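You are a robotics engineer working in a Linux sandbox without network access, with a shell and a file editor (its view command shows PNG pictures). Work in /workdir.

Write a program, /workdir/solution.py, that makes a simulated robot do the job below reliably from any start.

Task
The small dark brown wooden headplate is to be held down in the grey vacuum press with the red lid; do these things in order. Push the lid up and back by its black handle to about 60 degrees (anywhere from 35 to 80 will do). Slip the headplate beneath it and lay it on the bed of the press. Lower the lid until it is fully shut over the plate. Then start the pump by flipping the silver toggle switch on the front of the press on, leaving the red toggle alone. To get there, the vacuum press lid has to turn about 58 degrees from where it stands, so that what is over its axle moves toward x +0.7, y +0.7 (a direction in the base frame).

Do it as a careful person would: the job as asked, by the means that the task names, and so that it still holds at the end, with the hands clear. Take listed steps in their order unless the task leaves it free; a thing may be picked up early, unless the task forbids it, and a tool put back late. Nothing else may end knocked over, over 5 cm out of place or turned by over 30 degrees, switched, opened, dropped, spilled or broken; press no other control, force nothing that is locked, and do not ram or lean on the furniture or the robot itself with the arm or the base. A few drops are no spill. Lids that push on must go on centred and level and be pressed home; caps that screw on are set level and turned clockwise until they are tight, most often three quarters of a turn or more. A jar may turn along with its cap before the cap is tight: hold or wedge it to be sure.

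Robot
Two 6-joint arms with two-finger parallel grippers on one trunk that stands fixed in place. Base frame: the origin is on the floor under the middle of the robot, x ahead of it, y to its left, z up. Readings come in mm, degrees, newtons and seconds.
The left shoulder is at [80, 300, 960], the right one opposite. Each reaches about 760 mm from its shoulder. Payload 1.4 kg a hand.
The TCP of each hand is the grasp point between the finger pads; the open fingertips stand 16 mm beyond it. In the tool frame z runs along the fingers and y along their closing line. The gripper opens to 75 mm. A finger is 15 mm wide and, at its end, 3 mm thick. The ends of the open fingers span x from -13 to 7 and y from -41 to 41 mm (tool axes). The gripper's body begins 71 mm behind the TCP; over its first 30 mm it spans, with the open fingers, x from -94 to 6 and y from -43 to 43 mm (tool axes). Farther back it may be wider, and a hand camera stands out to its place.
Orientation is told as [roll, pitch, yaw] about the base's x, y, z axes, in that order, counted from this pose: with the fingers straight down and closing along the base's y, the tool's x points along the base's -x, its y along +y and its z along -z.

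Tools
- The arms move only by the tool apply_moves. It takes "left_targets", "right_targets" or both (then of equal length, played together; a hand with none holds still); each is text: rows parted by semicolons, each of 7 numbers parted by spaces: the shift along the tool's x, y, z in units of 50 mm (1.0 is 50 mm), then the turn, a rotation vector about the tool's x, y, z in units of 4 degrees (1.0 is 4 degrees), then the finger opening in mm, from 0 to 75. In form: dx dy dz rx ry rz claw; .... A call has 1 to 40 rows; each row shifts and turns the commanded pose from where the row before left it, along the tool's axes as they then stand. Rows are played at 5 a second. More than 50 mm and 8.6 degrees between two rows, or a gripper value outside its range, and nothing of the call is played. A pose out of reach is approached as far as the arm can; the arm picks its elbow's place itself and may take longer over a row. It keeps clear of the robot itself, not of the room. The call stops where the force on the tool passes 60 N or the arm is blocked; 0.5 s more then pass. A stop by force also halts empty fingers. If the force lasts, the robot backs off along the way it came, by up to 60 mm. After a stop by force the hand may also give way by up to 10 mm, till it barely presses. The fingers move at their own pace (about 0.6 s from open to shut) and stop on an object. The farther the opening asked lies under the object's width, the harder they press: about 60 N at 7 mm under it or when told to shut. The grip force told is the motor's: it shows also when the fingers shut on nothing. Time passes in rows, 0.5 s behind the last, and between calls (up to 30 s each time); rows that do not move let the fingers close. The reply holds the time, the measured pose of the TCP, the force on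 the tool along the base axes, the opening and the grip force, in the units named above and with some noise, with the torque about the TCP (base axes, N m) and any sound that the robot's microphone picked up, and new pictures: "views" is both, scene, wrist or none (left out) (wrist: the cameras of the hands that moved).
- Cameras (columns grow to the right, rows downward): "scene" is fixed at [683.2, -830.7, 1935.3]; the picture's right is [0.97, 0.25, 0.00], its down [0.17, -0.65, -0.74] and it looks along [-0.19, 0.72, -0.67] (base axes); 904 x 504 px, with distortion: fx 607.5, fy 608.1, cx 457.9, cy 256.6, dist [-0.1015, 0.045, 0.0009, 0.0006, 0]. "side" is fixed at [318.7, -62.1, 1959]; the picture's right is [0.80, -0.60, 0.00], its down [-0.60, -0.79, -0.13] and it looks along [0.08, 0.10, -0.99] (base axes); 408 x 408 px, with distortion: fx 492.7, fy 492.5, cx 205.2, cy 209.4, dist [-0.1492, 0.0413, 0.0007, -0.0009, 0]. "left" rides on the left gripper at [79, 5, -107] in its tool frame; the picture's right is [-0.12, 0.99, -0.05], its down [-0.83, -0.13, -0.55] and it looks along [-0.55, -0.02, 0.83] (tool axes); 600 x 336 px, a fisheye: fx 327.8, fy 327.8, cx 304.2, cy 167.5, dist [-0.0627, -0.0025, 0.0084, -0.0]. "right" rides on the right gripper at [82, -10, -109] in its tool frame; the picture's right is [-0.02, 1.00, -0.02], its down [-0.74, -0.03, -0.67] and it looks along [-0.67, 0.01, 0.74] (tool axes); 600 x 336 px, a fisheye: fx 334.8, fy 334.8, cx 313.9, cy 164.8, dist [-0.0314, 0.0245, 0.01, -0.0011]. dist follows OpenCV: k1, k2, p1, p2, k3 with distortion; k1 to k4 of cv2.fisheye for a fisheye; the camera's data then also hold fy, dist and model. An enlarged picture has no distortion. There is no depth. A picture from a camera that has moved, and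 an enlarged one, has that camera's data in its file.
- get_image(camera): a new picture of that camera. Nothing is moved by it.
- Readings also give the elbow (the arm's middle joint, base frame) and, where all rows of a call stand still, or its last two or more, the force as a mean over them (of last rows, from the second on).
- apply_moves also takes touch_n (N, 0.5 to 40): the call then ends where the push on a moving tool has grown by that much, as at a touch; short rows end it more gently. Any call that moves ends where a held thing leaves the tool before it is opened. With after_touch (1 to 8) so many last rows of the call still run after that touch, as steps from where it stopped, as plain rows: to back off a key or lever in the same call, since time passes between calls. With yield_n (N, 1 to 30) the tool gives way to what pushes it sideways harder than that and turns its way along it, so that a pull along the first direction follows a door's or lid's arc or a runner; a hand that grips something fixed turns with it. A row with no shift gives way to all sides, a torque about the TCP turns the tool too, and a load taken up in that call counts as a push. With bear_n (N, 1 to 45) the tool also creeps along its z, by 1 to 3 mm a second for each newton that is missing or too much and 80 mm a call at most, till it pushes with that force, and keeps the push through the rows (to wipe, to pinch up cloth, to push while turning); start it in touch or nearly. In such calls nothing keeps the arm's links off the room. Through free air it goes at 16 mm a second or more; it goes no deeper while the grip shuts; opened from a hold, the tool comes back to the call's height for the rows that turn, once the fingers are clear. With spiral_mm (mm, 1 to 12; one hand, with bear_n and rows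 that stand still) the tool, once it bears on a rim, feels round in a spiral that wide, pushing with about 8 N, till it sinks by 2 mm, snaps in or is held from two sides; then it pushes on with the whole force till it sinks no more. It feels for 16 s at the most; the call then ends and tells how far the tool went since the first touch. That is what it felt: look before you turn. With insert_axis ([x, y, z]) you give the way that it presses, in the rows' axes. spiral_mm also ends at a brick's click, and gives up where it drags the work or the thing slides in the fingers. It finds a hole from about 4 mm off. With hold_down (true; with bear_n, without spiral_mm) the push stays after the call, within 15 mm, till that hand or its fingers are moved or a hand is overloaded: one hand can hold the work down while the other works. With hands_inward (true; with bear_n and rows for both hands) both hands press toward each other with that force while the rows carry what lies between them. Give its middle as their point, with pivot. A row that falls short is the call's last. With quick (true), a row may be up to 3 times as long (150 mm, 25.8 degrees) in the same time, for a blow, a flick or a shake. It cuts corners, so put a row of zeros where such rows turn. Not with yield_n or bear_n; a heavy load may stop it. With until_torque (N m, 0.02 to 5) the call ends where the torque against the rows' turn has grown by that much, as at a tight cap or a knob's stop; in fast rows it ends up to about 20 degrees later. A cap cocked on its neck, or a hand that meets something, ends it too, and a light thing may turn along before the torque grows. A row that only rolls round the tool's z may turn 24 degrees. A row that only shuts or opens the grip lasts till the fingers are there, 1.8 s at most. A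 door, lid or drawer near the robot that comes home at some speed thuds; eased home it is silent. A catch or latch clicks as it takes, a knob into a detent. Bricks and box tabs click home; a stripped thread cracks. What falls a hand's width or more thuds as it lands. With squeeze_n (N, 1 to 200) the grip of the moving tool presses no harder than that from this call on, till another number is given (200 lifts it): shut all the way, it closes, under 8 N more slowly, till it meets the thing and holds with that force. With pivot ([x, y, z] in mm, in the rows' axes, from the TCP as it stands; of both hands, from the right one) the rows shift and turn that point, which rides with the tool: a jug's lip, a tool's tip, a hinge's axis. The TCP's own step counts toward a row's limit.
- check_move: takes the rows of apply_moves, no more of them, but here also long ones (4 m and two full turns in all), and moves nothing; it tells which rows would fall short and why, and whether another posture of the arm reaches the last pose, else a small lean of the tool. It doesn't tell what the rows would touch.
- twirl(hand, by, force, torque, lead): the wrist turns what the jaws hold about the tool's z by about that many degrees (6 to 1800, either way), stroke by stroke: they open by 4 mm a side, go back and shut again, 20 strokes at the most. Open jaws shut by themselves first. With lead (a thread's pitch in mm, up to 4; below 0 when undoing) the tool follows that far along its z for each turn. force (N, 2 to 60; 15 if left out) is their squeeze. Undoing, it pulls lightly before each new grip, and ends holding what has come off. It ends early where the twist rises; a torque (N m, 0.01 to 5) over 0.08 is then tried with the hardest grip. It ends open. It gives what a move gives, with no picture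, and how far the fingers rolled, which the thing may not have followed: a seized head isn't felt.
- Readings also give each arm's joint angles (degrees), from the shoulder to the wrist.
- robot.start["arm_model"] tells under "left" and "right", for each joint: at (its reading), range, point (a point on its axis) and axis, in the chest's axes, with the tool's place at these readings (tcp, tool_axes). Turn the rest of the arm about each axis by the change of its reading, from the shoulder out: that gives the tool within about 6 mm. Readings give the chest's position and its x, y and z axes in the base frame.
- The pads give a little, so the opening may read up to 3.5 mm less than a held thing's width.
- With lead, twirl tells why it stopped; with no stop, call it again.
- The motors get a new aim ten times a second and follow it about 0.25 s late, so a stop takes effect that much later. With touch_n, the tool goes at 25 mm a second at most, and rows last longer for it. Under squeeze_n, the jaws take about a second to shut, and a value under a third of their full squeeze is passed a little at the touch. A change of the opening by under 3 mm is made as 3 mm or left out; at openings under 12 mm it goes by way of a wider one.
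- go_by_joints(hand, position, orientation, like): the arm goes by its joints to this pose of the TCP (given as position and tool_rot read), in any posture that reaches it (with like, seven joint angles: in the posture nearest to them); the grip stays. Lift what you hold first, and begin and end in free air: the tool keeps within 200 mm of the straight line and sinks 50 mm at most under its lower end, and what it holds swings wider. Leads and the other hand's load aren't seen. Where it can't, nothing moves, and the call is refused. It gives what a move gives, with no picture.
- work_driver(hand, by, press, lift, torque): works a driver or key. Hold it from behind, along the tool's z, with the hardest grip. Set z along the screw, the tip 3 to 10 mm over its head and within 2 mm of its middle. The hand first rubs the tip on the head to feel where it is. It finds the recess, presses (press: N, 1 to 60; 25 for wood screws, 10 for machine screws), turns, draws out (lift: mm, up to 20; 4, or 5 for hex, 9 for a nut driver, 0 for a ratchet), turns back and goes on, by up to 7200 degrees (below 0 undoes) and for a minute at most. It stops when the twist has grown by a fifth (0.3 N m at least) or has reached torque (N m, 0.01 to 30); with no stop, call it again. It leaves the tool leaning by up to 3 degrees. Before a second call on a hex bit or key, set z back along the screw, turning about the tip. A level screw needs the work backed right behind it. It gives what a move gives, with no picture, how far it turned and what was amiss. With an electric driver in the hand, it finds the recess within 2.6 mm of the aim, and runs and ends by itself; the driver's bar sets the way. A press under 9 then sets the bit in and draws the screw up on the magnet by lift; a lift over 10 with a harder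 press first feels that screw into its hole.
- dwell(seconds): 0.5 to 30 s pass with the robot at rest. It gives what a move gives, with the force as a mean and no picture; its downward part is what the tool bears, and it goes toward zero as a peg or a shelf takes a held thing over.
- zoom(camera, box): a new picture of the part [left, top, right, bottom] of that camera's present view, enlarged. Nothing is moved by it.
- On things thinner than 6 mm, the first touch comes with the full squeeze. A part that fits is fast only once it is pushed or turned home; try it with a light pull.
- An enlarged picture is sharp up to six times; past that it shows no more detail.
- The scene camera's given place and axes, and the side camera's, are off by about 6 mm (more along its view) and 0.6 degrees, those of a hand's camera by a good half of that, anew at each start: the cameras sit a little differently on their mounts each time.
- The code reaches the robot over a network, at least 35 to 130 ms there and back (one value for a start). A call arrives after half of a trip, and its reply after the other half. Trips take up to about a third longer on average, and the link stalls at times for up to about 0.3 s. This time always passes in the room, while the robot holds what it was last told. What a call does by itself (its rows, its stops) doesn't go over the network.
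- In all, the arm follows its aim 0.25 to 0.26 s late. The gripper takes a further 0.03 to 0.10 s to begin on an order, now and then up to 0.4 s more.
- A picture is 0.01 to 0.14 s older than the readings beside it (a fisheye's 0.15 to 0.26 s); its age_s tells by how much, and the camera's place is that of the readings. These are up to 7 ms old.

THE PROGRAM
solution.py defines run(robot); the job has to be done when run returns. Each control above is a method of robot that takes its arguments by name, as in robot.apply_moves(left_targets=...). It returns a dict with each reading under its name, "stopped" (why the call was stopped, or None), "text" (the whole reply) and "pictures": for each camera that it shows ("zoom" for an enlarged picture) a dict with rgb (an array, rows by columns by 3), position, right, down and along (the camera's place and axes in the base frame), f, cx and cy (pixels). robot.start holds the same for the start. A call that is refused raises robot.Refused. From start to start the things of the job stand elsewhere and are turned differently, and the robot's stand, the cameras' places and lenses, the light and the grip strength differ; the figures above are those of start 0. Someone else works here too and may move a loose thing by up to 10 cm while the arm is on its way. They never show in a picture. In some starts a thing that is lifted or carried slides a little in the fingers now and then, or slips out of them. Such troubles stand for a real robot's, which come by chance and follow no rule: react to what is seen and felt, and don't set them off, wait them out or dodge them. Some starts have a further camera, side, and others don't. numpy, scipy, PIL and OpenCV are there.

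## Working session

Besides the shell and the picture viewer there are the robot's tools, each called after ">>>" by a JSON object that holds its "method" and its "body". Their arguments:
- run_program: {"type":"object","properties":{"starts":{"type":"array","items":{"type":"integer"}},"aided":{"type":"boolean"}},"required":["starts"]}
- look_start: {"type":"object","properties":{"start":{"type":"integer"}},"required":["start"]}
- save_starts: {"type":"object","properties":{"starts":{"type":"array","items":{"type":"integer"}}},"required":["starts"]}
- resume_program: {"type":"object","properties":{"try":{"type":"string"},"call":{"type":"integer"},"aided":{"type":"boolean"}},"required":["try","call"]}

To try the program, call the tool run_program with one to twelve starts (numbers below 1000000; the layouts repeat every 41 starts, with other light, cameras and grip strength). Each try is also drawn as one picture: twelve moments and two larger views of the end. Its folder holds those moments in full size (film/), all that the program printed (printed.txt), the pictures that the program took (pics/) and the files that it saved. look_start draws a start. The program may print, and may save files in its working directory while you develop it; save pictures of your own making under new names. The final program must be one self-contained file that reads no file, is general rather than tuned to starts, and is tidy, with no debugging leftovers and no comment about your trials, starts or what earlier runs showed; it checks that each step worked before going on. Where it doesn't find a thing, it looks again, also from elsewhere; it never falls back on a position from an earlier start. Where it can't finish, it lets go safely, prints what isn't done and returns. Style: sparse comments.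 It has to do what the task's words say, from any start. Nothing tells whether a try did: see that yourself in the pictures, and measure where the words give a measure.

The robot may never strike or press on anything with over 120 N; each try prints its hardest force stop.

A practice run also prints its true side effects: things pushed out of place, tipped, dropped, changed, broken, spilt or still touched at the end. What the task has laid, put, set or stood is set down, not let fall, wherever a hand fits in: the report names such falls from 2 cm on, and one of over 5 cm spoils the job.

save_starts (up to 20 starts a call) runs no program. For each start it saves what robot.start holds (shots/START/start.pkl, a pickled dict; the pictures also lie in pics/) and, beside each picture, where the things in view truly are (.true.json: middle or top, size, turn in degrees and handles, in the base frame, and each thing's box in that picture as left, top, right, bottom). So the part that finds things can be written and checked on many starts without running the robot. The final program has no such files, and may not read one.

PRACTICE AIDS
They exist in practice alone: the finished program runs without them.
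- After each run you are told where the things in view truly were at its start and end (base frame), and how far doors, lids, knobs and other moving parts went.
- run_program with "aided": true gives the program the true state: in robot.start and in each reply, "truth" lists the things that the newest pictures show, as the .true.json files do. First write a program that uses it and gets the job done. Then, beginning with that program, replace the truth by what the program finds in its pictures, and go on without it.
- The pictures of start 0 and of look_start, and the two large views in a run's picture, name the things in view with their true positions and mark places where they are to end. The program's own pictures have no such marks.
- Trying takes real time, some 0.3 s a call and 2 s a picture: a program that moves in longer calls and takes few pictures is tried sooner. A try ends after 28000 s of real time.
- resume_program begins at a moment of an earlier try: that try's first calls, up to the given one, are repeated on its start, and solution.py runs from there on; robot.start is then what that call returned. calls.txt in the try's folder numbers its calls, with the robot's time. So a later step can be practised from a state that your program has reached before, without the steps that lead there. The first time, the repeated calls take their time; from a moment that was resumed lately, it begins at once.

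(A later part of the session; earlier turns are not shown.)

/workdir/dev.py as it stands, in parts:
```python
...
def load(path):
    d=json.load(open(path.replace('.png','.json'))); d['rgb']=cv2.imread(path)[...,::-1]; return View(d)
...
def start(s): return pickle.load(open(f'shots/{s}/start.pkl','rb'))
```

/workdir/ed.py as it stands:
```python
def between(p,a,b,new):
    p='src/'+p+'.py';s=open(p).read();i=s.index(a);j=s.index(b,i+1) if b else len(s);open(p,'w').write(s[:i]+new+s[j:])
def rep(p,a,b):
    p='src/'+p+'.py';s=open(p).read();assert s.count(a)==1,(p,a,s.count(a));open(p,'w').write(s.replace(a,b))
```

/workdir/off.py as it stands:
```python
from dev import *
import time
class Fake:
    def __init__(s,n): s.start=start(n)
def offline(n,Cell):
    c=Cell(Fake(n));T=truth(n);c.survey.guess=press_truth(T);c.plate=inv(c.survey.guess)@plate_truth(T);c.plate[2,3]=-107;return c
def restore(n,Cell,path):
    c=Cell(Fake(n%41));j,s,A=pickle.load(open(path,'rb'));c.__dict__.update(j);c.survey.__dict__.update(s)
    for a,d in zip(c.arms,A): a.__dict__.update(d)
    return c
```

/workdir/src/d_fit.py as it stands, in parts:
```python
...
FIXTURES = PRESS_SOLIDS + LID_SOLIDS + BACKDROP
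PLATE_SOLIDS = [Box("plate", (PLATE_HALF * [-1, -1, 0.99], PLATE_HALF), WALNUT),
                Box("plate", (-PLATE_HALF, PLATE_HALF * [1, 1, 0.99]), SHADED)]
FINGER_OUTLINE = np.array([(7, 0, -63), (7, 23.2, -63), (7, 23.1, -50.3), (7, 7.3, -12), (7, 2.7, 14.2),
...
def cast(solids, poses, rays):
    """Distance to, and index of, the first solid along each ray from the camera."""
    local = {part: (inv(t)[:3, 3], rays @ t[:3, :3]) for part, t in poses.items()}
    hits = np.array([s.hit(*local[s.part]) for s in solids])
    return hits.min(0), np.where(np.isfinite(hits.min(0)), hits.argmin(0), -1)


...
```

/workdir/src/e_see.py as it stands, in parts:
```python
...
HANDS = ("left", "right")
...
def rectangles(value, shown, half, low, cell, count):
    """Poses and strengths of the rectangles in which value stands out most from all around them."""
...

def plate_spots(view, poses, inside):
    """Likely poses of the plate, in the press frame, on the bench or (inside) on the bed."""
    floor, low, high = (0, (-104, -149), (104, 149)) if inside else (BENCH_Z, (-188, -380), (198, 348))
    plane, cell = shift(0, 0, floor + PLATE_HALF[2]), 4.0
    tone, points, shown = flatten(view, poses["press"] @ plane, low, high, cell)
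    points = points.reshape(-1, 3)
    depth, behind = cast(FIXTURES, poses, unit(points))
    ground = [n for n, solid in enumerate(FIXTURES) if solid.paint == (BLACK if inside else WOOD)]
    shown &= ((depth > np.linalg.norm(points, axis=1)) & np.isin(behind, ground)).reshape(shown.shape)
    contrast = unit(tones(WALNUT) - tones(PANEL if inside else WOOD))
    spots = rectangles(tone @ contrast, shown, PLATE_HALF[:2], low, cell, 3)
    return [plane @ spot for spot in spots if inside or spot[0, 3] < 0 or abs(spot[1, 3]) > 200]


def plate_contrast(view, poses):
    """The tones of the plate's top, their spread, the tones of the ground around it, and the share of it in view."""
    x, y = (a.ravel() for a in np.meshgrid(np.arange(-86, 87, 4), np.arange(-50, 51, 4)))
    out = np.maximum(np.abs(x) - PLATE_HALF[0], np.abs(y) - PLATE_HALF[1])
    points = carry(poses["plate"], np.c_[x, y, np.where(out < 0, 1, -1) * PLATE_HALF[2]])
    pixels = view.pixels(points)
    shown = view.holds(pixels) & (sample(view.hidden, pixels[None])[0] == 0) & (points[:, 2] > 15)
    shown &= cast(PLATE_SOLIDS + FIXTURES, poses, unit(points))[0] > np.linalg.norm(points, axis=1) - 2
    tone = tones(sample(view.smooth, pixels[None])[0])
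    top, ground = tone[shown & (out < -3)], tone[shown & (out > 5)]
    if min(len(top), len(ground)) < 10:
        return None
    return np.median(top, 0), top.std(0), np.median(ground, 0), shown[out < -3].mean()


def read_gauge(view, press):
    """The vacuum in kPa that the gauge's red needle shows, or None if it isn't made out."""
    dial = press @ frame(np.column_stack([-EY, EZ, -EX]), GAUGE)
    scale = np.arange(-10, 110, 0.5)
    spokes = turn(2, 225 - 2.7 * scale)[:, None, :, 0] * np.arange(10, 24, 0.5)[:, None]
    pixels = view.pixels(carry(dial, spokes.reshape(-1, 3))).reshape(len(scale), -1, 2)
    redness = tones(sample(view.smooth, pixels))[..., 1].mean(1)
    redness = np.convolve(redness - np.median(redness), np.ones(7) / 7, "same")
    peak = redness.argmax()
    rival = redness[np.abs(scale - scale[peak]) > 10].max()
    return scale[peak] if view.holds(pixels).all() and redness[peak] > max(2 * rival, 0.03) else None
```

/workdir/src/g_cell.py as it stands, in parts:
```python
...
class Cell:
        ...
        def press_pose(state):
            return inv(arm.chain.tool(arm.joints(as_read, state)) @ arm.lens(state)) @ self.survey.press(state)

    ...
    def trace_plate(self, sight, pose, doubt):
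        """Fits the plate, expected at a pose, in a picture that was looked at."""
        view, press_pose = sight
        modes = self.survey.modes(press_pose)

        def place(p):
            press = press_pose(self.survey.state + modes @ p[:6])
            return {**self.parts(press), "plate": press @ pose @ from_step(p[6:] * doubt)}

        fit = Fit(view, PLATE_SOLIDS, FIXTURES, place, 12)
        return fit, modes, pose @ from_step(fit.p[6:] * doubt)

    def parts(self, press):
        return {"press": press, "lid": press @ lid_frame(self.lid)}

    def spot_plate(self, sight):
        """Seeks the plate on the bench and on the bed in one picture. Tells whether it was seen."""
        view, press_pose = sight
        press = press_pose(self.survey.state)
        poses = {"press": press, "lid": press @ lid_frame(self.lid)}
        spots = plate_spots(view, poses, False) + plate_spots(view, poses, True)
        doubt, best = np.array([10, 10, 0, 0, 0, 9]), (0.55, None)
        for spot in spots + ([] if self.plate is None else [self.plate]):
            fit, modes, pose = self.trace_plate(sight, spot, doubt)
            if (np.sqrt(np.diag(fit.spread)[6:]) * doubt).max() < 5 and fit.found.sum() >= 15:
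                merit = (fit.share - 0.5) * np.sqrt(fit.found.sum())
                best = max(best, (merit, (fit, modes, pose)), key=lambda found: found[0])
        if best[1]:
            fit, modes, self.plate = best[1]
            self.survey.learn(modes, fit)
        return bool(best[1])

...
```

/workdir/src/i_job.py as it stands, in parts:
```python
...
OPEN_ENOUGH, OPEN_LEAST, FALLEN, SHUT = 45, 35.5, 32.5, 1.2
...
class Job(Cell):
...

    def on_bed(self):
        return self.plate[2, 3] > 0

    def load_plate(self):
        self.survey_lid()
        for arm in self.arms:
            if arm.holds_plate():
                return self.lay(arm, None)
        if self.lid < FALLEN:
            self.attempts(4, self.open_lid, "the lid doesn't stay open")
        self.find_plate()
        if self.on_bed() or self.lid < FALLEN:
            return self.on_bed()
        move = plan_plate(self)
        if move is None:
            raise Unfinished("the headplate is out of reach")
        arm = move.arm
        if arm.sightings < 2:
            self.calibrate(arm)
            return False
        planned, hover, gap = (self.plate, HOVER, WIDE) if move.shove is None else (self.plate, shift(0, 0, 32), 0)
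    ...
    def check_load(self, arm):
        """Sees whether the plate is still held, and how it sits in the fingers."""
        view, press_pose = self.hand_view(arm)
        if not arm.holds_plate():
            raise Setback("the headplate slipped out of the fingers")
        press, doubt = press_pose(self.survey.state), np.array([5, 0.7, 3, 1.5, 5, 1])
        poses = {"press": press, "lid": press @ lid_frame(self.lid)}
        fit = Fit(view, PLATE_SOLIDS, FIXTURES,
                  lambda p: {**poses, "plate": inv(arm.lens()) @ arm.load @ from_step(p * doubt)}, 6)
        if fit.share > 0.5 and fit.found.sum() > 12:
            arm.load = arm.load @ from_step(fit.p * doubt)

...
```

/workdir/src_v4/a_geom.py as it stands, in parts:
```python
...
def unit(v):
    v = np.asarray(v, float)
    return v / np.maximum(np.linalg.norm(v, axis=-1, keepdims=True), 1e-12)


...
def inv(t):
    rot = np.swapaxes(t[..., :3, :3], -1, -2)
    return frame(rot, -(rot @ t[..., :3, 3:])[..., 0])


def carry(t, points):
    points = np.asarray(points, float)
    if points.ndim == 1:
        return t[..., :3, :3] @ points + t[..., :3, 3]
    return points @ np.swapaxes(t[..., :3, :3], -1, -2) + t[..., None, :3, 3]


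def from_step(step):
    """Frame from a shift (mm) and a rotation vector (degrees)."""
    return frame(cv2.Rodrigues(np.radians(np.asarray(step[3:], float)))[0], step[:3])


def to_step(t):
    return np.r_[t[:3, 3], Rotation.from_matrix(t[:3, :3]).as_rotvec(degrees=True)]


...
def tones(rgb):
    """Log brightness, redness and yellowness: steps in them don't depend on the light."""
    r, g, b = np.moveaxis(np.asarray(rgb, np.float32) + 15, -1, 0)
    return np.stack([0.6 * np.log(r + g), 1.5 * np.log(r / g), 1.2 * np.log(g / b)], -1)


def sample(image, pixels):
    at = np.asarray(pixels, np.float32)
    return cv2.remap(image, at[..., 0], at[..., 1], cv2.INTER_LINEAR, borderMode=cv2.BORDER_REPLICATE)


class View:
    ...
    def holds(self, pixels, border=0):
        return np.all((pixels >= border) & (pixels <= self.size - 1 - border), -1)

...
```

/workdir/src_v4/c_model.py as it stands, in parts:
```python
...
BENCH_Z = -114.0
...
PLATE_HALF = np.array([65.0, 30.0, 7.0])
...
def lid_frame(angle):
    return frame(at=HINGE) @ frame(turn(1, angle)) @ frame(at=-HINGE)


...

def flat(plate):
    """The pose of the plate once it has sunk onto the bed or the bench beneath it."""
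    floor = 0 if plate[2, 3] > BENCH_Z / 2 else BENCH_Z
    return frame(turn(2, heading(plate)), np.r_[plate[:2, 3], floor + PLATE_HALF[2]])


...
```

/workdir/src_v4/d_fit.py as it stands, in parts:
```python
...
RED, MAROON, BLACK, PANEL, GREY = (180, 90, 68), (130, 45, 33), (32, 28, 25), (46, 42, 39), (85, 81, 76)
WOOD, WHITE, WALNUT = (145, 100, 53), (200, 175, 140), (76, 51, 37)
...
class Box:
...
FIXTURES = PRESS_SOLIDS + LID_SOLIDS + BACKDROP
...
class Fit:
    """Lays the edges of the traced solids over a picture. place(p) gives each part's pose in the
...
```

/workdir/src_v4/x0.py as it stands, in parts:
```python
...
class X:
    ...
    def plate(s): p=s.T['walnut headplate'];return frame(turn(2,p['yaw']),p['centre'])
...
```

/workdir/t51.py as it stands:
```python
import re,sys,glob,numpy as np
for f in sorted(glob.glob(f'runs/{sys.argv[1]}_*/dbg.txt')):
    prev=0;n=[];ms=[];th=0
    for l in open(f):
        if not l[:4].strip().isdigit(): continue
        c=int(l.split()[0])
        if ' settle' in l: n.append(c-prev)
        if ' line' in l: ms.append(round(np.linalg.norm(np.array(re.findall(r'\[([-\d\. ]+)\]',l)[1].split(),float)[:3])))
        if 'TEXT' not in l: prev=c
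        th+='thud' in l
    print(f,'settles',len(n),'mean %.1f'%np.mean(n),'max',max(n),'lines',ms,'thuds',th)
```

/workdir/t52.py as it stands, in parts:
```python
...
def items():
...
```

```bash
cd /workdir && cat > e1.py <<'EOF'
from ed import *
between('e_see','def plate_contrast','def read_gauge','''def plate_stands_out(view, poses, inside):
    """Whether enough of the plate's top is in view, and differs from the ground around it as walnut would."""
    x, y = (a.ravel() for a in np.meshgrid(np.arange(-86, 87, 4), np.arange(-50, 51, 4)))
    out = np.maximum(np.abs(x) - PLATE_HALF[0], np.abs(y) - PLATE_HALF[1])
    points = carry(poses["plate"], np.c_[x, y, np.where(out < 0, 1, -1) * PLATE_HALF[2]])
    pixels = view.pixels(points)
    shown = view.holds(pixels) & (sample(view.hidden, pixels[None])[0] == 0) & (points[:, 2] > 15)
    shown &= cast(PLATE_SOLIDS + FIXTURES, poses, unit(points))[0] > np.linalg.norm(points, axis=1) - 2
    value = tones(sample(view.smooth, pixels[None])[0]) @ plate_contrast(inside)
    top, ground = value[shown & (out < -3)], value[shown & (out > 5)]
    if len(top) < 0.2 * np.sum(out < -3) or len(ground) < 10:
        return False
    return np.median(top) - np.median(ground) > 1.3 * (top.std() + 0.02)


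''')
rep('e_see','''    contrast = unit(tones(WALNUT) - tones(PANEL if inside else WOOD))
    spots = rectangles(tone @ contrast, shown''','''    spots = rectangles(tone @ plate_contrast(inside), shown''')
rep('e_see','''def plate_spots(''','''def plate_contrast(inside):
    return unit(tones(WALNUT) - tones(PANEL if inside else WOOD))


def plate_spots(''')
rep('d_fit','''PLATE_SOLIDS = [Box("plate", (PLATE_HALF * [-1, -1, 0.99], PLATE_HALF), WALNUT),
                Box("plate", (-PLATE_HALF, PLATE_HALF * [1, 1, 0.99]), SHADED)]''','''PLATE_SOLIDS = [Box("plate", (-PLATE_HALF, PLATE_HALF), WALNUT)]
BEDDED_PLATE_SOLIDS = [Box("plate", (PLATE_HALF * [-1, -1, 0.99], PLATE_HALF), WALNUT),
                       Box("plate", (-PLATE_HALF, PLATE_HALF * [1, 1, 0.99]), SHADED)]''')
rep('g_cell','fit = Fit(view, PLATE_SOLIDS, FIXTURES, place, 12)','fit = Fit(view, BEDDED_PLATE_SOLIDS if on_bed(pose) else PLATE_SOLIDS, FIXTURES, place, 12)')
between('g_cell','''        press = press_pose(self.survey.state)
        poses = {"press"''','        if best[1]:','''        poses = self.parts(press_pose(self.survey.state))
        spots = plate_spots(view, poses, False) + plate_spots(view, poses, True)
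        doubt, best = np.array([10, 10, 0, 0, 0, 9]), (0.55, None)
        for spot in spots + ([] if self.plate is None else [self.plate]):
            fit, modes, pose = self.trace_plate(sight, spot, doubt)
            sharp = (np.sqrt(np.diag(fit.spread)[6:]) * doubt).max() < 5 and fit.found.sum() >= 15
            if sharp and plate_stands_out(view, fit.place(fit.p), on_bed(pose)):
                merit = (fit.share - 0.5) * np.sqrt(fit.found.sum())
                best = max(best, (merit, (fit, modes, pose)), key=lambda found: found[0])
''')
rep('c_model','''def flat(plate):
    """The pose of the plate once it has sunk onto the bed or the bench beneath it."""
    floor = 0 if plate[2, 3] > BENCH_Z / 2 else BENCH_Z''','''def on_bed(plate):
    return plate[2, 3] > BENCH_Z / 2


def flat(plate):
    """The pose of the plate once it has sunk onto the bed or the bench beneath it."""
    floor = 0 if on_bed(plate) else BENCH_Z''')
rep('i_job','''    def on_bed(self):
        return self.plate[2, 3] > 0

''','')
rep('i_job','''        if self.on_bed() or self.lid < FALLEN:
            return self.on_bed()''','''        if on_bed(self.plate) or self.lid < FALLEN:
            return on_bed(self.plate)''')
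rep('i_job','''        press, doubt = press_pose(self.survey.state), np.array([5, 0.7, 3, 1.5, 5, 1])
        poses = {"press": press, "lid": press @ lid_frame(self.lid)}
''','''        poses, doubt = self.parts(press_pose(self.survey.state)), np.array([5, 0.7, 3, 1.5, 5, 1])
''')
EOF
python e1.py && cat > t53.py <<'EOF'
from off import *
from g_cell import *
from multiprocessing import Pool
def work(it):
    v=load(it['path']);v.hidden=np.unpackbits(it['hidden'])[:v.hidden.size].reshape(v.hidden.shape)*255
    poses={'press':it['press'],'lid':it['press']@lid_frame(it['lid'])};D=np.array([10,10,1,0,0,9]);out=[]
    for k,spot in enumerate([it['plate']@from_step([4,-3,0,0,0,2])]+plate_spots(v,poses,False)+plate_spots(v,poses,True)):
        place=lambda p:{**poses,'plate':it['press']@spot@from_step(p*D)}
        f=Fit(v,BEDDED_PLATE_SOLIDS if on_bed(spot) else PLATE_SOLIDS,FIXTURES,place,6);pose=spot@from_step(f.p*D);e=to_step(inv(it['plate'])@pose)
        out.append(dict(k=k,merit=(f.share-.5)*np.sqrt(f.found.sum()),found=f.found.sum(),sd=(np.sqrt(np.diag(f.spread))*D).max(),pose=pose,err=np.hypot(np.linalg.norm(e[:3]),(e[5]+90)%180-90),so=plate_stands_out(v,place(f.p),on_bed(pose))))
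    return out
if __name__=='__main__':
    I=[i for i in pickle.load(open('plates.pkl','rb')) if i['share']>.6];C=Pool(2).map(work,I)
    pickle.dump((I,C),open('cands.pkl','wb'))
    for k0 in(0,1):
      for new in(0,1):
        cnt=collections.Counter()
        for it,c in zip(I,C):
            b=max([o for o in c[k0:] if o['merit']>.55 and o['found']>=15 and o['sd']<5 and (o['so'] or not new)],key=lambda o:o['merit'],default=None)
            r='none' if b is None else 'good' if b['err']<8 else 'near' if b['err']<20 else 'BAD'
            cnt[it['src'] if it['src'] not in HANDS else 'hand',int(it['plate'][2,3]>0),r]+=1
            if r=='BAD': print(new,it['path'],it['src'],it['plate'][:3,3],b['pose'][:3,3])
        print(k0,new,sorted(cnt.items()))
EOF
export OMP_NUM_THREADS=1; time python t53.py
```

```text
0 runs/022_start6/pics/167_zoom.png side [-0.7 16.   7. ] [20.2  3.6  7. ]
0 0 [(('hand', 1, 'good'), 3), (('hand', 1, 'none'), 5), (('scene', 0, 'good'), 18), (('scene', 0, 'near'), 1), (('scene', 0, 'none'), 29), (('scene', 1, 'good'), 39), (('scene', 1, 'none'), 3), (('side', 0, 'good'), 87), (('side', 0, 'none'), 17), (('side', 1, 'BAD'), 1), (('side', 1, 'good'), 40), (('side', 1, 'near'), 1), (('side', 1, 'none'), 22)]
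1 runs/022_start6/pics/167_zoom.png side [-0.7 16.   7. ] [20.2  3.6  7. ]
0 1 [(('hand', 1, 'good'), 3), (('hand', 1, 'none'), 5), (('scene', 0, 'good'), 17), (('scene', 0, 'near'), 1), (('scene', 0, 'none'), 30), (('scene', 1, 'good'), 39), (('scene', 1, 'none'), 3), (('side', 0, 'good'), 86), (('side', 0, 'none'), 18), (('side', 1, 'BAD'), 1), (('side', 1, 'good'), 39), (('side', 1, 'near'), 1), (('side', 1, 'none'), 23)]
0 runs/023_start8/pics/259_zoom.png scene [-9.4 66.9  7. ] [41.6 59.8  7. ]
0 runs/022_start6/pics/167_zoom.png side [-0.7 16.   7. ] [20.2  3.6  7. ]
1 0 [(('hand', 1, 'good'), 3), (('hand', 1, 'none'), 5), (('scene', 0, 'good'), 15), (('scene', 0, 'near'), 1), (('scene', 0, 'none'), 32), (('scene', 1, 'BAD'), 1), (('scene', 1, 'good'), 38), (('scene', 1, 'none'), 3), (('side', 0, 'good'), 80), (('side', 0, 'none'), 24), (('side', 1, 'BAD'), 1), (('side', 1, 'good'), 38), (('side', 1, 'near'), 1), (('side', 1, 'none'), 24)]
1 runs/023_start8/pics/259_zoom.png scene [-9.4 66.9  7. ] [41.6 59.8  7. ]
1 runs/022_start6/pics/167_zoom.png side [-0.7 16.   7. ] [20.2  3.6  7. ]
1 1 [(('hand', 1, 'good'), 3), (('hand', 1, 'none'), 5), (('scene', 0, 'good'), 15), (('scene', 0, 'near'), 1), (('scene', 0, 'none'), 32), (('scene', 1, 'BAD'), 1), (('scene', 1, 'good'), 38), (('scene', 1, 'none'), 3), (('side', 0, 'good'), 80), (('side', 0, 'none'), 24), (('side', 1, 'BAD'), 1), (('side', 1, 'good'), 38), (('side', 1, 'near'), 1), (('side', 1, 'none'), 24)]
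real	1m56.564s
user	3m44.772s
sys	0m3.638s
```

```bash
cd /workdir && grep -n "BACK_OFF" runs/024_start16/dbg.txt; n=$(grep -m1 BACK_OFF runs/024_start16/dbg.txt | awk '{print $1}'); ./lg 024 16 $((n-32)) 45
```

```text
197:143 262.8 BACK_OFF cpu 32  [lid -0.0 sw -0 pl [-7.5 -1.9  6. ] 171]
247:178 312.5 BACK_OFF cpu 37  [lid 0.0 sw 50 pl [-7.5 -1.9  6. ] 171]
113 217.8 settle [4.7 42.8 286.2] miss [1.5 -1.9 -0.2 0. 0.6 -0.4]
115 218.9 look left lid 57.0/0.4 ('jump', ([3.5, -0.1, -3.1]), ([-0. , 0.3, -0.3, 1.9, -0.5, 3.1])) [lid 57.5 sw -0 pl [-7.5 -1.9 6.] 171]
116 220.3 settle [10.5 34.3 263.] miss [0.3 -0.2 0.3 0.3 0.4 0.3]
118 221.4 look left lid 57.1/0.4 ('jump', ([0.3, -0.1, -0.8]), ([-0. , 0.3, -0.3, 1.9, -0.5, 3.])) [lid 57.5 sw -0 pl [-7.5 -1.9 6.] 171]
119 223.0 settle [15.6 28.5 251.] miss [-1.1 0.1 -0.5 -0.3 -0.4 -0.3]
120 224.4 line [22. 21. 246.9] miss [0.3 1.1 -1.8 -0.1 0.3 0.2] [lid 57.5 sw -0 pl [-7.5 -1.9 6.] 171]
121 226.0 grip (5.5,) 8.3
122 227.1 push [1.3 0. -1.5] at [22.5 22.8 246.8] off [0.9 0.6 -1.] F [-1.8 3.1 1.9] 8.3 [lid 57.6 sw -0 pl [-7.5 -1.9 6.] 171]
123 229.7 push [1.6 -0. -3.6] at [22.9 23.4 246.] off [3. 1.8 -0.1] F [-0.3 -0.1 6.1] 7.9 [lid 57.6 sw -0 pl [-7.5 -1.9 6.] 171]
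124 230.9 push [1.1 0. -3.9] at [22.3 22.8 246.] off [1.3 1.2 0.2] F [0.4 -0.4 6.] 7.9 [lid 57.5 sw -0 pl [-7.5 -1.9 6.] 171]
125 232.1 push [0.6 0. -4.1] at [21. 22.2 245.8] off [0.8 0.7 0.6] F [1.9 -2.5 9.1] 7.9 [lid 57.5 sw -0 pl [-7.5 -1.9 6.] 171]
126 233.4 push [0.5 -0. -4.2] at [20.8 22.1 245.5] off [2.2 0.7 0.9] F [-0.8 1.6 4.4] 7.9 [lid 57.4 sw -0 pl [-7.5 -1.9 6.] 171]
127 234.5 push [-0.1 -0. -4.5] at [19.5 21.5 245.] off [0.9 0.1 0.5] F [0.8 0.4 7.1] 7.9 [lid 57.2 sw -0 pl [-7.5 -1.9 6.] 171]
128 235.9 push [-0.1 0. -4.5] at [18.7 21.4 244.7] off [1.9 0. 1.] F [2.5 -1.2 9.3] 7.9 [lid 57.0 sw -0 pl [-7.5 -1.9 6.] 171]
129 237.1 push [-0.8 0. -4.8] at [17.6 21.1 243.7] off [0.8 -0.2 -0.1] F [0.8 0.9 6.3] 7.9 [lid 56.6 sw -0 pl [-7.5 -1.9 6.] 171]
130 238.9 push [-0.8 -0. -4.8] at [15.4 21. 243.1] off [1.1 -0.2 0.6] F [-1.2 1.9 3.1] 7.9 [lid 56.2 sw -0 pl [-7.5 -1.9 6.] 171]
131 240.5 push [-0.8 0. -4.9] at [13.6 20.9 242.6] off [1.8 -0.2 1.3] F [1.8 -0.3 8.7] 7.9 [lid 55.7 sw -0 pl [-7.5 -1.9 6.] 171]
132 241.6 push [-1.1 0. -5.] at [10.8 20.9 241.3] off [-0.1 -0.2 0.2] F [4.1 -1.3 9.6] 7.9 [lid 54.9 sw -0 pl [-7.5 -1.9 6.] 171]
133 243.6 push [-0.9 0. -5.] at [4.9 20.6 238.1] off [-0.1 -0.1 -0.1] F [-3. 2.7 4.1] 7.9 [lid 53.3 sw -0 pl [-7.5 -1.9 6.] 171]
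134 245.8 push [-0.4 0. -5.] at [-5.1 20. 233.2] off [1.3 -0.2 1.3] F [1.4 0.8 7.7] 7.9 [lid 50.6 sw -0 pl [-7.5 -1.9 6.] 171]
135 247.8 push [-0.3 0. -5.1] at [-16.6 19.7 226.7] off [0. 0.1 1.1] F [0.2 0.8 6.6] 7.9 [lid 47.2 sw -0 pl [-7.5 -1.9 6.] 171]
136 249.8 push [0.2 0. -4.9] at [-27.5 19.7 219.1] off [-0. 0.8 0.6] F [-0.1 0.8 7.1] 7.6 [lid 43.8 sw -0 pl [-7.5 -1.9 6.] 171]
137 251.8 push [0.6 0. -4.8] at [-40.6 19.9 208.7] off [-2.9 1.7 -1.8] F [-2.1 -0.1 7.] 6.8 [lid 39.4 sw -0 pl [-7.5 -1.9 6.] 171]
138 254.0 push [1.3 0. -4.3] at [-50.3 19.7 200.2] off [-2. 2.2 -1.2] F [-2. -1.1 9.] 6.5 [lid 36.1 sw -0 pl [-7.5 -1.9 6.] 171]
139 256.0 push [1.9 -0. -3.9] at [-58.6 19. 192.1] off [-0.5 2.2 0.5] F [-2.8 1.3 3.8] 6.5 [lid 33.3 sw -0 pl [-7.5 -1.9 6.] 171]
140 257.8 push [2.3 0. -3.6] at [-67.6 18. 182.1] off [-0.7 1.9 0.1] F [-2.6 -0.3 7.9] 6.1 [lid 30.0 sw -0 pl [-7.5 -1.9 6.] 171]
141 259.4 push [2.6 0. -3.2] at [-75.7 17.7 172.8] off [-0.6 2.4 0.9] F [-4.4 4.7 2.2] 6.1 [lid 26.9 sw -0 pl [-7.5 -1.9 6.] 171]
142 261.9 TEXT ['stopped in row 5 (left hand): the held thing left the tool; ']
143 262.8 TEXT ['heard: thud']
143 262.8 push [2.9 0. -2.9] at [-79.1 18.2 144.2] off [3.9 3.6 -17.2] F [-3.9 5.5 -3.9] 6.1 [lid -0.0 sw -0 pl [-7.5 -1.9 6.] 171]
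143 262.8 BACK_OFF cpu 32 [lid -0.0 sw -0 pl [-7.5 -1.9 6.] 171]
144 263.6 push [0. 0. 0.] at [-78.7 15.9 142.] off [0.4 -2.3 -2.2] F [-2.7 5. -3.1] 6.1 [lid -0.0 sw -0 pl [-7.5 -1.9 6.] 171]
145 265.0 out [-106. 19.1 182.1] [lid -0.0 sw -0 pl [-7.5 -1.9 6.] 171]
145 265.0 SHUT_LID cpu 32 [lid -0.0 sw -0 pl [-7.5 -1.9 6.] 171]
146 265.0 look side lid 0.1/0.4 [lid -0.0 sw -0 pl [-7.5 -1.9 6.] 171]
147 265.0 look scene lid -0.1/0.4 [lid -0.0 sw -0 pl [-7.5 -1.9 6.] 171]
147 265.0 START_PUMP cpu 34 [lid -0.0 sw -0 pl [-7.5 -1.9 6.] 171]
148 268.2 grip (0,) 0.0
150 278.8 travel left [-194.7 136. -92.2] [-34. 31. 149. -61. -72. 56.] [lid -0.0 sw -0 pl [-7.5 -1.9 6.] 171]
151 279.6 settle [-194.6 134.4 -89.4] miss [-1.3 1.2 -0.1 -0.2 0.1 0.4]
153 280.7 look left lid -0.0/0.4 ('jump', ([0.8, -1. , 2.6]), ([-0. , 0.6, -0.2, 1.8, -0.2, 3.1])) [lid -0.0 sw -0 pl [-7.5 -1.9 6.] 171]
154 283.1 settle [-174.6 134.4 -89.4] miss [0.1 0.2 0.4 -0.1 0.3 -0.4]
156 284.2 look left lid 0.0/0.4 ('jump', ([-1.1, -1.1, 2.1]), ([-0.1, -0.7, -0.1, 1.7, 0.5, 3.5])) [lid -0.0 sw -0 pl [-7.5 -1.9 6.] 171]
157 286.6 settle [-159.6 134.4 -87.4] miss [0.7 -0.5 0.2 -0.1 0. 0.]
159 288.8 push [0. 0. 0.] at [-160. 133.3 -79.2] off [0.2 -1.1 -1.2] F [0.2 -1.3 -2.3] 0.0 [lid -0.0 sw 0 pl [-7.5 -1.9 6.] 171]
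```

```bash
cd /workdir && grep "stroke" runs/024_start16/dbg.txt; for s in 11 15 16 19 21 25 26 29; do echo $s $(awk '/SHUT_LID/{f=1} f' runs/024_start$s/dbg.txt | grep -m1 stroke); awk '/SHUT_LID/{f=1} /START_PUMP/{f=0} f' runs/024_start$s/dbg.txt | grep " push " | sed -e 's/.*\] \([0-9.]*\)  \[lid \([-0-9.]*\).*/\2:\1/' | tr '\n' ' ' ; echo; done; for s in 28 8 22 13 14 27; do echo $s $(awk '/SHUT_LID/{f=1} f' runs/023_start$s/dbg.txt | grep -m1 stroke); awk '/SHUT_LID/{f=1} /START_PUMP/{f=0} f' runs/023_start$s/dbg.txt | grep " push " | sed -e 's/.*\] \([0-9.]*\)  \[lid \([-0-9.]*\).*/\2:\1/' | tr '\n' ' ' ; echo; done; python t51.py 024
```

```text
  6   9.2  stroke left [ -0.2   8.   -4.  -10.   90. ] [ 58.   8.  36. -50.  90.] 12.6
 13  26.0  stroke left [ -0.1   8.   -4.  -10.   90. ] [ 58.   8.  36. -50.  90.] 11.9
106 196.3  stroke left [ 57.4   8.   33.  -45.   90. ] [ 0.  8. 18. -5. 90.] 11.4
11

15 111 200.4 stroke left [ 59.7 8. 63. -70. 90. ] [ 0. 8. 8. -20. 90.] 13.4
59.4:9.5 59.4:9.5 59.4:9.5 59.4:9.5 59.3:9.5 59.1:9.5 59.0:9.5 58.8:9.5 58.5:9.5 58.1:9.5 57.9:9.5 57.6:9.5 56.4:9.5 54.3:9.5 51.1:9.5 47.7:9.5 44.4:9.5 40.9:9.5 37.9:9.5 34.7:9.5 31.9:9.5 29.4:9.5 26.8:9.5 24.1:9.5 21.2:9.5 18.5:9.5 15.8:9.5 12.7:9.5 9.4:9.5 6.5:9.5 4.2:9.5 2.9:9.5 1.8:9.5 0.1:9.5 0.1:9.5 
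16 106 196.3 stroke left [ 57.4 8. 33. -45. 90. ] [ 0. 8. 18. -5. 90.] 11.4
57.6:8.3 57.6:7.9 57.5:7.9 57.5:7.9 57.4:7.9 57.2:7.9 57.0:7.9 56.6:7.9 56.2:7.9 55.7:7.9 54.9:7.9 53.3:7.9 50.6:7.9 47.2:7.9 43.8:7.6 39.4:6.8 36.1:6.5 33.3:6.5 30.0:6.1 26.9:6.1 -0.0:6.1 -0.0:6.1 
19

21 108 193.4 stroke right [ 52.2 0. 24. 5. -90. ] [ 0. 0. 14. 5. -90.] 8.0
52.2:10.5 52.1:8.0 52.1:7.8 52.1:7.8 52.1:7.8 52.0:7.8 51.6:7.8 51.1:7.8 50.5:7.8 49.7:7.5 48.5:7.5 46.1:7.5 43.1:7.2 39.5:6.8 36.6:6.2 34.2:6.2 31.7:6.0 29.0:5.8 26.3:5.5 23.4:5.5 20.2:5.5 17.2:5.5 13.7:5.5 10.6:5.5 0.6:5.0 -0.0:5.2 -0.0:5.2 
25 158 307.1 stroke right [ 59.4 0. 30. -10. 90. ] [ 0. 0. 15. -10. 90.] 9.3
59.4:6.2 59.4:5.9 59.4:6.2 59.4:6.2 59.4:6.6 59.4:6.6 59.2:6.6 58.7:6.6 57.7:6.6 55.9:6.6 52.6:6.6 49.1:6.6 46.4:6.6 43.3:6.2 39.7:6.2 36.8:6.2 33.3:6.2 30.0:6.2 26.9:6.2 23.6:6.2 20.2:6.2 16.3:6.2 12.4:6.2 8.1:6.2 6.4:5.9 4.3:5.9 3.7:6.2 3.4:5.9 2.1:5.9 0.2:5.9 -0.0:6.2 -0.0:6.2 
26 115 205.8 stroke right [ 52.2 0. 24. 5. -90. ] [ 0. 0. 14. 5. -90.] 9.5
52.1:5.8 52.0:6.1 51.9:6.1 51.9:6.1 51.4:6.1 50.7:6.1 49.8:6.1 48.5:6.1 46.1:6.1 43.2:6.1 40.6:6.1 37.6:6.1 34.9:6.1 31.9:6.1 29.2:6.1 26.5:6.1 23.7:6.1 21.0:6.1 18.2:5.8 15.1:5.8 11.3:5.8 8.3:5.8 4.8:5.8 1.9:5.8 -0.0:5.8 -0.0:5.8 
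29 110 207.0 stroke left [ 55.1 8. 54. -70. 90. ] [ 0. 8. 9. -30. 90.] 12.9
55.4:6.1 55.3:6.1 55.3:6.1 54.8:6.1 53.7:6.1 52.2:6.1 48.8:6.1 45.6:6.1 42.4:6.1 38.9:6.1 36.1:6.1 32.8:6.1 30.5:6.1 27.6:6.1 25.1:6.1 22.2:6.1 19.4:6.1 16.6:6.1 13.5:6.1 10.7:5.8 8.4:6.1 5.9:6.1 3.9:6.1 3.1:6.1 1.8:6.1 1.4:6.1 1.0:6.1 -0.0:6.4 -0.0:6.1 
28 269 540.0 stroke right [ 52.6 0. 24. 5. -90. ] [ 0. 0. 14. 5. -90.] 8.7
52.3:10.0 52.5:6.0 52.5:6.2 52.4:6.2 52.2:6.2 52.2:6.2 51.9:6.2 51.8:6.4 51.4:6.2 50.6:6.4 49.3:6.4 46.9:6.4 43.6:6.4 40.4:6.2 36.9:6.2 33.4:6.2 30.2:6.2 27.0:6.2 24.0:6.2 20.6:6.1 17.4:6.1 13.8:6.1 10.1:6.0 6.4:6.1 -0.0:6.1 -0.0:6.1 -0.0:6.1 -0.0:6.1 -0.0:6.1 -0.0:6.1 -0.0:6.1 -0.0:6.1 -0.0:6.1 -0.0:6.1 -0.0:6.1 
8 229 420.7 stroke left [ 39.4 16. 12. -50. 90. ] [ 0. 16. -3. -20. 90.] 13.7
39.2:6.0 39.1:6.0 39.0:6.4 39.0:6.4 38.7:6.4 38.7:6.4 38.3:6.4 38.2:6.4 38.0:6.4 37.8:6.4 37.7:6.4 37.3:6.4 36.6:6.4 35.8:6.4 34.9:6.4 33.9:6.4 33.1:6.4 32.2:6.4 31.2:6.4 29.4:6.4 26.8:6.4 23.8:6.4 19.9:6.4 17.0:6.4 12.9:6.4 9.0:6.4 4.4:6.4 2.4:6.0 1.5:6.0 -0.0:6.0 -0.0:6.0 
22 199 391.2 stroke right [ 54. 0. 27. 5. -90.] [ 0. 0. 12. 5. -90.] 9.5
53.7:9.4 53.7:9.4 53.7:9.4 53.7:9.4 53.6:9.4 53.4:9.4 53.3:9.4 53.1:9.4 52.9:9.4 52.8:9.4 52.7:9.4 52.5:9.4 52.2:9.4 52.0:9.4 51.2:9.4 50.3:9.4 49.3:9.4 47.6:9.4 44.7:9.4 40.8:9.3 37.5:9.1 35.3:9.1 32.3:9.0 29.3:9.0 26.7:9.0 23.9:9.0 21.5:9.0 19.0:9.0 13.7:8.3 -0.0:5.0 -0.0:4.5 -0.0:4.5 
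13 119 208.2 stroke right [53.5 -8. 24. -5. 90. ] [ 0. -8. 19. -5. 90.] 9.0
53.5:9.5 53.5:9.5 53.5:9.5 53.5:9.5 53.4:9.5 53.4:9.5 53.3:9.5 53.2:9.5 53.1:9.5 52.5:9.5 51.5:9.5 49.4:9.7 46.4:9.7 43.2:9.7 39.7:9.7 36.1:9.7 32.7:9.7 29.4:9.5 26.3:9.4 23.2:9.4 20.3:9.4 18.1:9.4 16.4:9.4 13.9:9.5 8.9:9.7 5.5:9.7 3.3:9.7 2.3:9.7 2.1:9.7 1.7:9.7 1.6:9.7 1.1:9.7 1.1:9.7 0.7:9.7 -0.0:9.7 -0.0:9.7 
14 289 593.8 stroke right [ 49.8 0. 21. 5. -90. ] [ 0. 0. 16. 5. -90.] 8.0
49.8:8.0 49.8:8.0 49.8:8.0 49.7:8.0 49.7:8.0 49.7:8.0 49.4:8.0 49.4:8.0 49.2:8.0 48.8:8.0 48.3:8.0 47.2:8.0 45.3:7.6 42.2:7.6 38.7:5.2 35.7:4.8 32.6:4.4 28.7:4.4 25.9:4.4 22.8:4.4 19.3:4.4 16.1:4.4 12.8:4.4 7.1:4.0 3.8:4.0 3.6:4.0 2.8:4.0 2.0:4.0 1.0:4.0 -0.0:4.4 -0.0:4.0 
27 119 244.7 stroke right [55.5 0. 27. 0. 90. ] [ 0. 0. 17. 0. 90.] 9.7
55.5:7.7 55.5:7.7 55.5:7.7 55.5:7.4 55.5:7.4 55.2:7.4 55.2:7.4 54.4:7.4 53.6:7.4 52.4:7.4 49.7:7.0 46.7:7.0 43.4:6.4 40.2:5.8 37.5:5.8 34.2:5.4 31.5:5.1 27.8:4.8 24.8:4.5 21.6:4.5 18.5:4.5 16.0:4.5 10.9:4.5 5.4:4.2 2.7:4.2 2.6:4.2 2.5:4.2 0.9:4.2 -0.0:4.5 -0.0:4.5 
runs/024_start11/dbg.txt settles 17 mean 1.5 max 3 lines [2, 3, 6] thuds 0
runs/024_start15/dbg.txt settles 16 mean 1.4 max 6 lines [2, 4, 2] thuds 0
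runs/024_start16/dbg.txt settles 16 mean 1.2 max 4 lines [2, 4, 2] thuds 1
runs/024_start19/dbg.txt settles 17 mean 2.0 max 5 lines [1, 7, 4] thuds 0
runs/024_start21/dbg.txt settles 19 mean 1.7 max 4 lines [5, 5, 4, 1] thuds 0
runs/024_start25/dbg.txt settles 23 mean 1.9 max 4 lines [4, 4, 4, 5] thuds 0
runs/024_start26/dbg.txt settles 16 mean 2.2 max 7 lines [5, 4, 2] thuds 0
runs/024_start29/dbg.txt settles 16 mean 1.4 max 5 lines [2, 4, 5] thuds 0
```

```bash
cd /workdir && for r in "023 22" "024 21"; do set -- $r; n=$(grep -m1 START_PUMP runs/$1_start$2/dbg.txt | awk '{print $1}'); W=130 ./lg $1 $2 $((n-21)) 18; done; cat t27.py; cat lq
```

```text
233 448.3 push [-3.8 0. -7.3] at [-12.2 -1.4 221.4] off [2.2 -0.4 1.6] F [0.5 -1.3 10.] 9.4 [lid 47.6 sw -0 pl [3.9 -3.6 7.] -0]
234 450.4 push [-3.6 0. -7.6] at [-22.1 -1.3 215.] off [0.6 -0.3 1.1] F [-1.3 -0.7 9.9] 9.4 [lid 44.7 sw -0 pl [3.9 -3.6 7.] -0]
235 452.8 push [-3.2 0. -7.7] at [-34.5 -2.8 205.9] off [-2.4 -1.8 -0.8] F [-3.4 0.7 9.2] 9.3 [lid 40.8 sw -0 pl [3.9 -3.6 7.] -0]
236 455.6 push [-2.3 0. -7.5] at [-44.9 -2.1 197.1] off [-2.4 -1.1 -0.8] F [-5.9 0.6 8.5] 9.1 [lid 37.5 sw -0 pl [3.9 -3.6 7.] -0]
237 458.2 push [-1.5 0. -7.3] at [-51.2 -1.7 191.] off [0.7 -0.7 1.7] F [-4. 0.1 8.8] 9.1 [lid 35.3 sw -0 pl [3.9 -3.6 7.] -0]
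238 460.3 push [-1.1 0. -7.3] at [-59.8 -2. 182.3] off [0.2 -1. 1.7] F [-5.2 0.9 9.6] 9.0 [lid 32.3 sw -0 pl [3.9 -3.6 7.] -0]
239 462.3 push [-0.7 0. -7.3] at [-68. -2.2 173.] off [-0.1 -1.2 1.5] F [-6.5 0.4 8.4] 9.0 [lid 29.3 sw -0 pl [3.9 -3.6 7.] -0]
240 464.3 push [-0.2 0. -7.2] at [-74.7 -2.2 164.4] off [0.6 -1.2 2.3] F [-7.7 1. 8.6] 9.0 [lid 26.7 sw -0 pl [3.9 -3.6 7.] -0]
241 466.0 push [0.2 0. -7.2] at [-81.3 -2.7 155.5] off [0.4 -1.7 2.5] F [-7. 2.4 10.3] 9.0 [lid 23.9 sw -0 pl [3.9 -3.6 7.] -0]
242 467.8 push [0.5 0. -7.2] at [-86.8 -2.3 146.9] off [1. -1.3 3.3] F [-9.5 1.4 9.2] 9.0 [lid 21.5 sw -0 pl [3.9 -3.6 7.] -0]
243 469.4 push [0.8 0. -7.2] at [-91.9 -2.3 138.2] off [1.1 -1.3 3.5] F [-12.1 2.3 9.] 9.0 [lid 19.0 sw -0 pl [3.9 -3.6 7.] -0]
244 470.9 push [1.1 0. -7.2] at [-101.2 -2.4 119.7] off [-3.9 -1.4 -6.6] F [-16.9 3.3 8.6] 8.3 [lid 13.7 sw -0 pl [3.9 -3.6 7.] -0
245 472.7 TEXT ['heard: thud', 'stopped in row 5 (right hand): the held thing left the tool; ']
246 474.8 push [1.9 0. -6.4] at [-117.6 -2.7 71.8] off [-13.4 -1.7 -38.6] F [-20.2 4. 10.8] 5.0 [lid -0.0 sw -0 pl [3.9 -3.6 7.] -
248 491.6 push [3.6 0. -2.7] at [-119.2 -2.4 69.] off [-2.1 -1.4 -2.6] F [-24.2 3.8 9.7] 4.5 [lid -0.0 sw -0 pl [3.9 -3.6 7.] -0]
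249 492.6 push [0. 0. 0.] at [-119.5 -2.6 70.5] off [-0.3 -0.2 1.5] F [-22.8 3.7 2.3] 4.5 [lid -0.0 sw -0 pl [3.9 -3.6 7.] -0]
250 493.7 out [-140.2 -5.3 61.3] [lid -0.0 sw -0 pl [3.9 -3.6 7.] -0]
252 494.8 look right lid -0.0/0.4 ('jump', ([-0.1, -0.6, 0.8]), ([0. , 0.6, 0.2, 2.6, 0.6, 1.9])) [lid -0.0 sw -0 pl [3.9 -3.6 7.]
147 253.2 push [-0.1 0. -5.1] at [-28.5 -3.5 214.1] off [0.5 -2.5 1.3] F [3.4 1.1 9.2] 7.2 [lid 43.1 sw -0 pl [6.1 -3.7 7.] 178]
148 255.6 push [0.2 0. -5.1] at [-39.7 -3.3 205.6] off [-0.9 -2.3 0.5] F [-0.7 0.4 7.2] 6.8 [lid 39.5 sw -0 pl [6.1 -3.7 7.] 178]
149 258.2 TEXT ['stopped in row 9 (right hand): the held thing left the tool; ']
150 259.2 push [0.7 0. -4.8] at [-47.7 -1.1 197.9] off [0.5 -0.1 1.] F [-7.3 -0.2 5.7] 6.2 [lid 36.6 sw -0 pl [6.1 -3.7 7.] 178]
151 261.4 push [1.1 0. -4.7] at [-55. -1. 191.1] off [2.1 -0. 3.1] F [-2.9 -0.5 7.] 6.2 [lid 34.2 sw -0 pl [6.1 -3.7 7.] 178]
152 263.1 push [1.2 0. -4.8] at [-61.9 -1.7 183.5] off [2. -0.7 2.9] F [-3.2 0.1 6.6] 6.0 [lid 31.7 sw -0 pl [6.1 -3.7 7.] 178]
153 264.9 push [1.3 0. -4.8] at [-68.9 -0.9 175.1] off [1.4 0.1 2.3] F [-4.4 0.7 7.2] 5.8 [lid 29.0 sw -0 pl [6.1 -3.7 7.] 178]
154 266.7 push [1.5 0. -4.7] at [-75.7 -1.6 166.6] off [1.1 -0.6 2.5] F [-5.4 0.7 7.2] 5.5 [lid 26.3 sw -0 pl [6.1 -3.7 7.] 178]
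155 268.5 push [1.8 0. -4.7] at [-82.6 -2.7 157.1] off [0.5 -1.7 2.] F [-5.7 2.1 7.9] 5.5 [lid 23.4 sw -0 pl [6.1 -3.7 7.] 178]
156 270.3 push [2. 0. -4.5] at [-89. -1.9 146.2] off [0.3 -0.9 1.] F [-7.6 0.6 7.8] 5.5 [lid 20.2 sw -0 pl [6.1 -3.7 7.] 178]
157 272.1 push [2.4 0. -4.2] at [-95.5 -3.4 135.4] off [-0.2 -2.4 1.3] F [-7.5 1.9 6.9] 5.5 [lid 17.2 sw -0 pl [6.1 -3.7 7.] 178]
158 273.9 push [2.7 0. -3.9] at [-101.2 -2.2 122.6] off [-0.4 -1.2 -0.2] F [-10.3 0.8 6.5] 5.5 [lid 13.7 sw -0 pl [6.1 -3.7 7.] 17
159 275.7 push [3. 0. -3.5] at [-106.1 -3. 111.1] off [-0.2 -2. 0.8] F [-13. 2.4 6.3] 5.5 [lid 10.6 sw -0 pl [6.1 -3.7 7.] 178]
160 277.4 push [3.2 0. -3.1] at [-117. -2.2 74.7] off [-7.1 -1.2 -24.5] F [-13.8 1.1 4.1] 5.0 [lid 0.6 sw -0 pl [6.1 -3.7 7.] 178]
162 287.4 push [3.6 0. -2.7] at [-117.9 -2.3 69.6] off [-0.8 -1.3 -2.6] F [-15.5 2.7 5.9] 5.2 [lid -0.0 sw -0 pl [6.1 -3.7 7.] 178
163 288.4 push [0. 0. 0.] at [-117.8 -3.4 70.6] off [0. -1.1 0.9] F [-15.1 1.6 0.1] 5.2 [lid -0.0 sw -0 pl [6.1 -3.7 7.] 178]
164 289.6 out [-138.7 -3.2 73.7] [lid -0.0 sw -0 pl [6.1 -3.7 7.] 178]
166 290.7 look right lid -0.0/0.4 ('jump', ([-1.4, 1.6, 0.8]), ([0.1, -0.4, 0.4, -0.1, 0.5, 0.])) [lid -0.0 sw -0 pl [6.1 -3.7 7.]
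import re,sys,glob,numpy as np
# tangential force and lag against lid angle
for f in sorted(glob.glob(f'runs/{sys.argv[1]}_*/dbg.txt')):
    mode=None;out={}
    for l in open(f):
        m=re.search(r'(OPEN_LID|SHUT_LID|LOAD_PLATE|START_PUMP)',l)
        if m: mode=m.group(1)
        if 'push' in l and mode in('OPEN_LID','SHUT_LID'):
            v=[np.array(x.split(),float) for x in re.findall(r'\[([-\d\. ]+)\]',l)[:3]]
            a=float(re.search(r'lid (-?[\d.]+)',l).group(1));t=np.array([np.sin(np.radians(a+10)),0,np.cos(np.radians(a+10))])
            out.setdefault(mode,[]).append('%.0f:%.1f/%.0f'%(a,v[0]@t,v[2]@t))
        if 'thud' in l: out.setdefault(mode,[]).append('THUD')
    for k in out:
        if k[:4] in sys.argv[2:]: print(f[9:-8],k[:4],*out[k])
#!/bin/bash
awk -v a=$3 -v b=$4 '$1>=a && $1<=b' runs/$1_start$2/lag.txt | awk '{printf "%s q",$1; for(i=5;i<=10;i++)printf " %.1f",$i; printf " | lag"; for(i=11;i<=16;i++)printf " %.1f",$i; print ""}'
```

```bash
cd /workdir && cat > src/z_noside.py <<'EOF'
_run2=run
def run(robot):
    robot.start['pictures'].pop('side',None)
    _run2(robot)
EOF
./mk "z_dbg z_noside" && export OMP_NUM_THREADS=1 && cat t15.py && time python t15.py 2>&1 | tail -35
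```

```text
from t4 import *
from e_see import *
def hide_arms(v,st):
    for h in HANDS:
        c=Chain(st['arm_model'][h],np.array(st['chest position']));M=meas(st,h);lens=inv(M)@View(st['pictures'][h]).pose
        C,R=arm_balls(c,c.solve(M)[0],hand_balls(lens,75));C=carry(inv(v.pose),C)
        for i in range(len(R)): v.hide(C[i:i+1],R[i:i+1]+10)
if __name__=='__main__':
  ims=[]
  for s in range(30):
    st=start(s);T=truth(s);P=press_truth(T);L=inv(P)@plate_truth(T);o=[s]
    for cam in('scene','side'):
        v=View(st['pictures'][cam]);hide_arms(v,st);t=time.time();sc,G=search_press(v,960)
        if G is None: o+=['NONE'];ims.append(bgr(v));continue
        e=to_step(inv(P)@G);o+=[cam,round(sc),e[[0,1,2,5]].round(0),round(time.time()-t,1)]
        place=lambda p:{k:inv(v.pose@from_step(p*CAMERA_DOUBT))@G for k in('press','lid')}
        f=Fit(v,PRESS_SOLIDS+LID_SOLIDS,place,6);o+=[round(f.share,2)]
        for S in plate_spots(v,place(f.p),False):
            d=inv(L)@S;o+=[(round(np.linalg.norm(d[:3,3])),round((heading(d)+90)%180-90))]
    print(*o)
  if ims: mont(ims,2,'v/a.png')
Traceback (most recent call last):
  File "/workdir/t15.py", line 13, in <module>
    v=View(st['pictures'][cam]);hide_arms(v,st);t=time.time();sc,G=search_press(v,960)
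                                ~~~~~~~~~^^^^^^
  File "/workdir/t15.py", line 6, in hide_arms
    C,R=arm_balls(c,c.solve(M)[0],hand_balls(lens,75));C=carry(inv(v.pose),C)
        ~~~~~~~~~^^^^^^^^^^^^^^^^^^^^^^^^^^^^^^^^^^^^^
  File "/workdir/src/c_model.py", line 101, in arm_balls
    centres = np.concatenate([carry(t, b[:, :3]) for t, b in zip(chain.links(q), parts)], -2)
                                                                 ~~~~~~~~~~~^^^
  File "/workdir/src/b_kin.py", line 32, in links
    swing = turn(2, q[..., 0])
                    ~^^^^^^^^
IndexError: too many indices for array: array is 0-dimensional, but 1 were indexed
real	0m0.282s
user	0m0.234s
sys	0m0.049s
```

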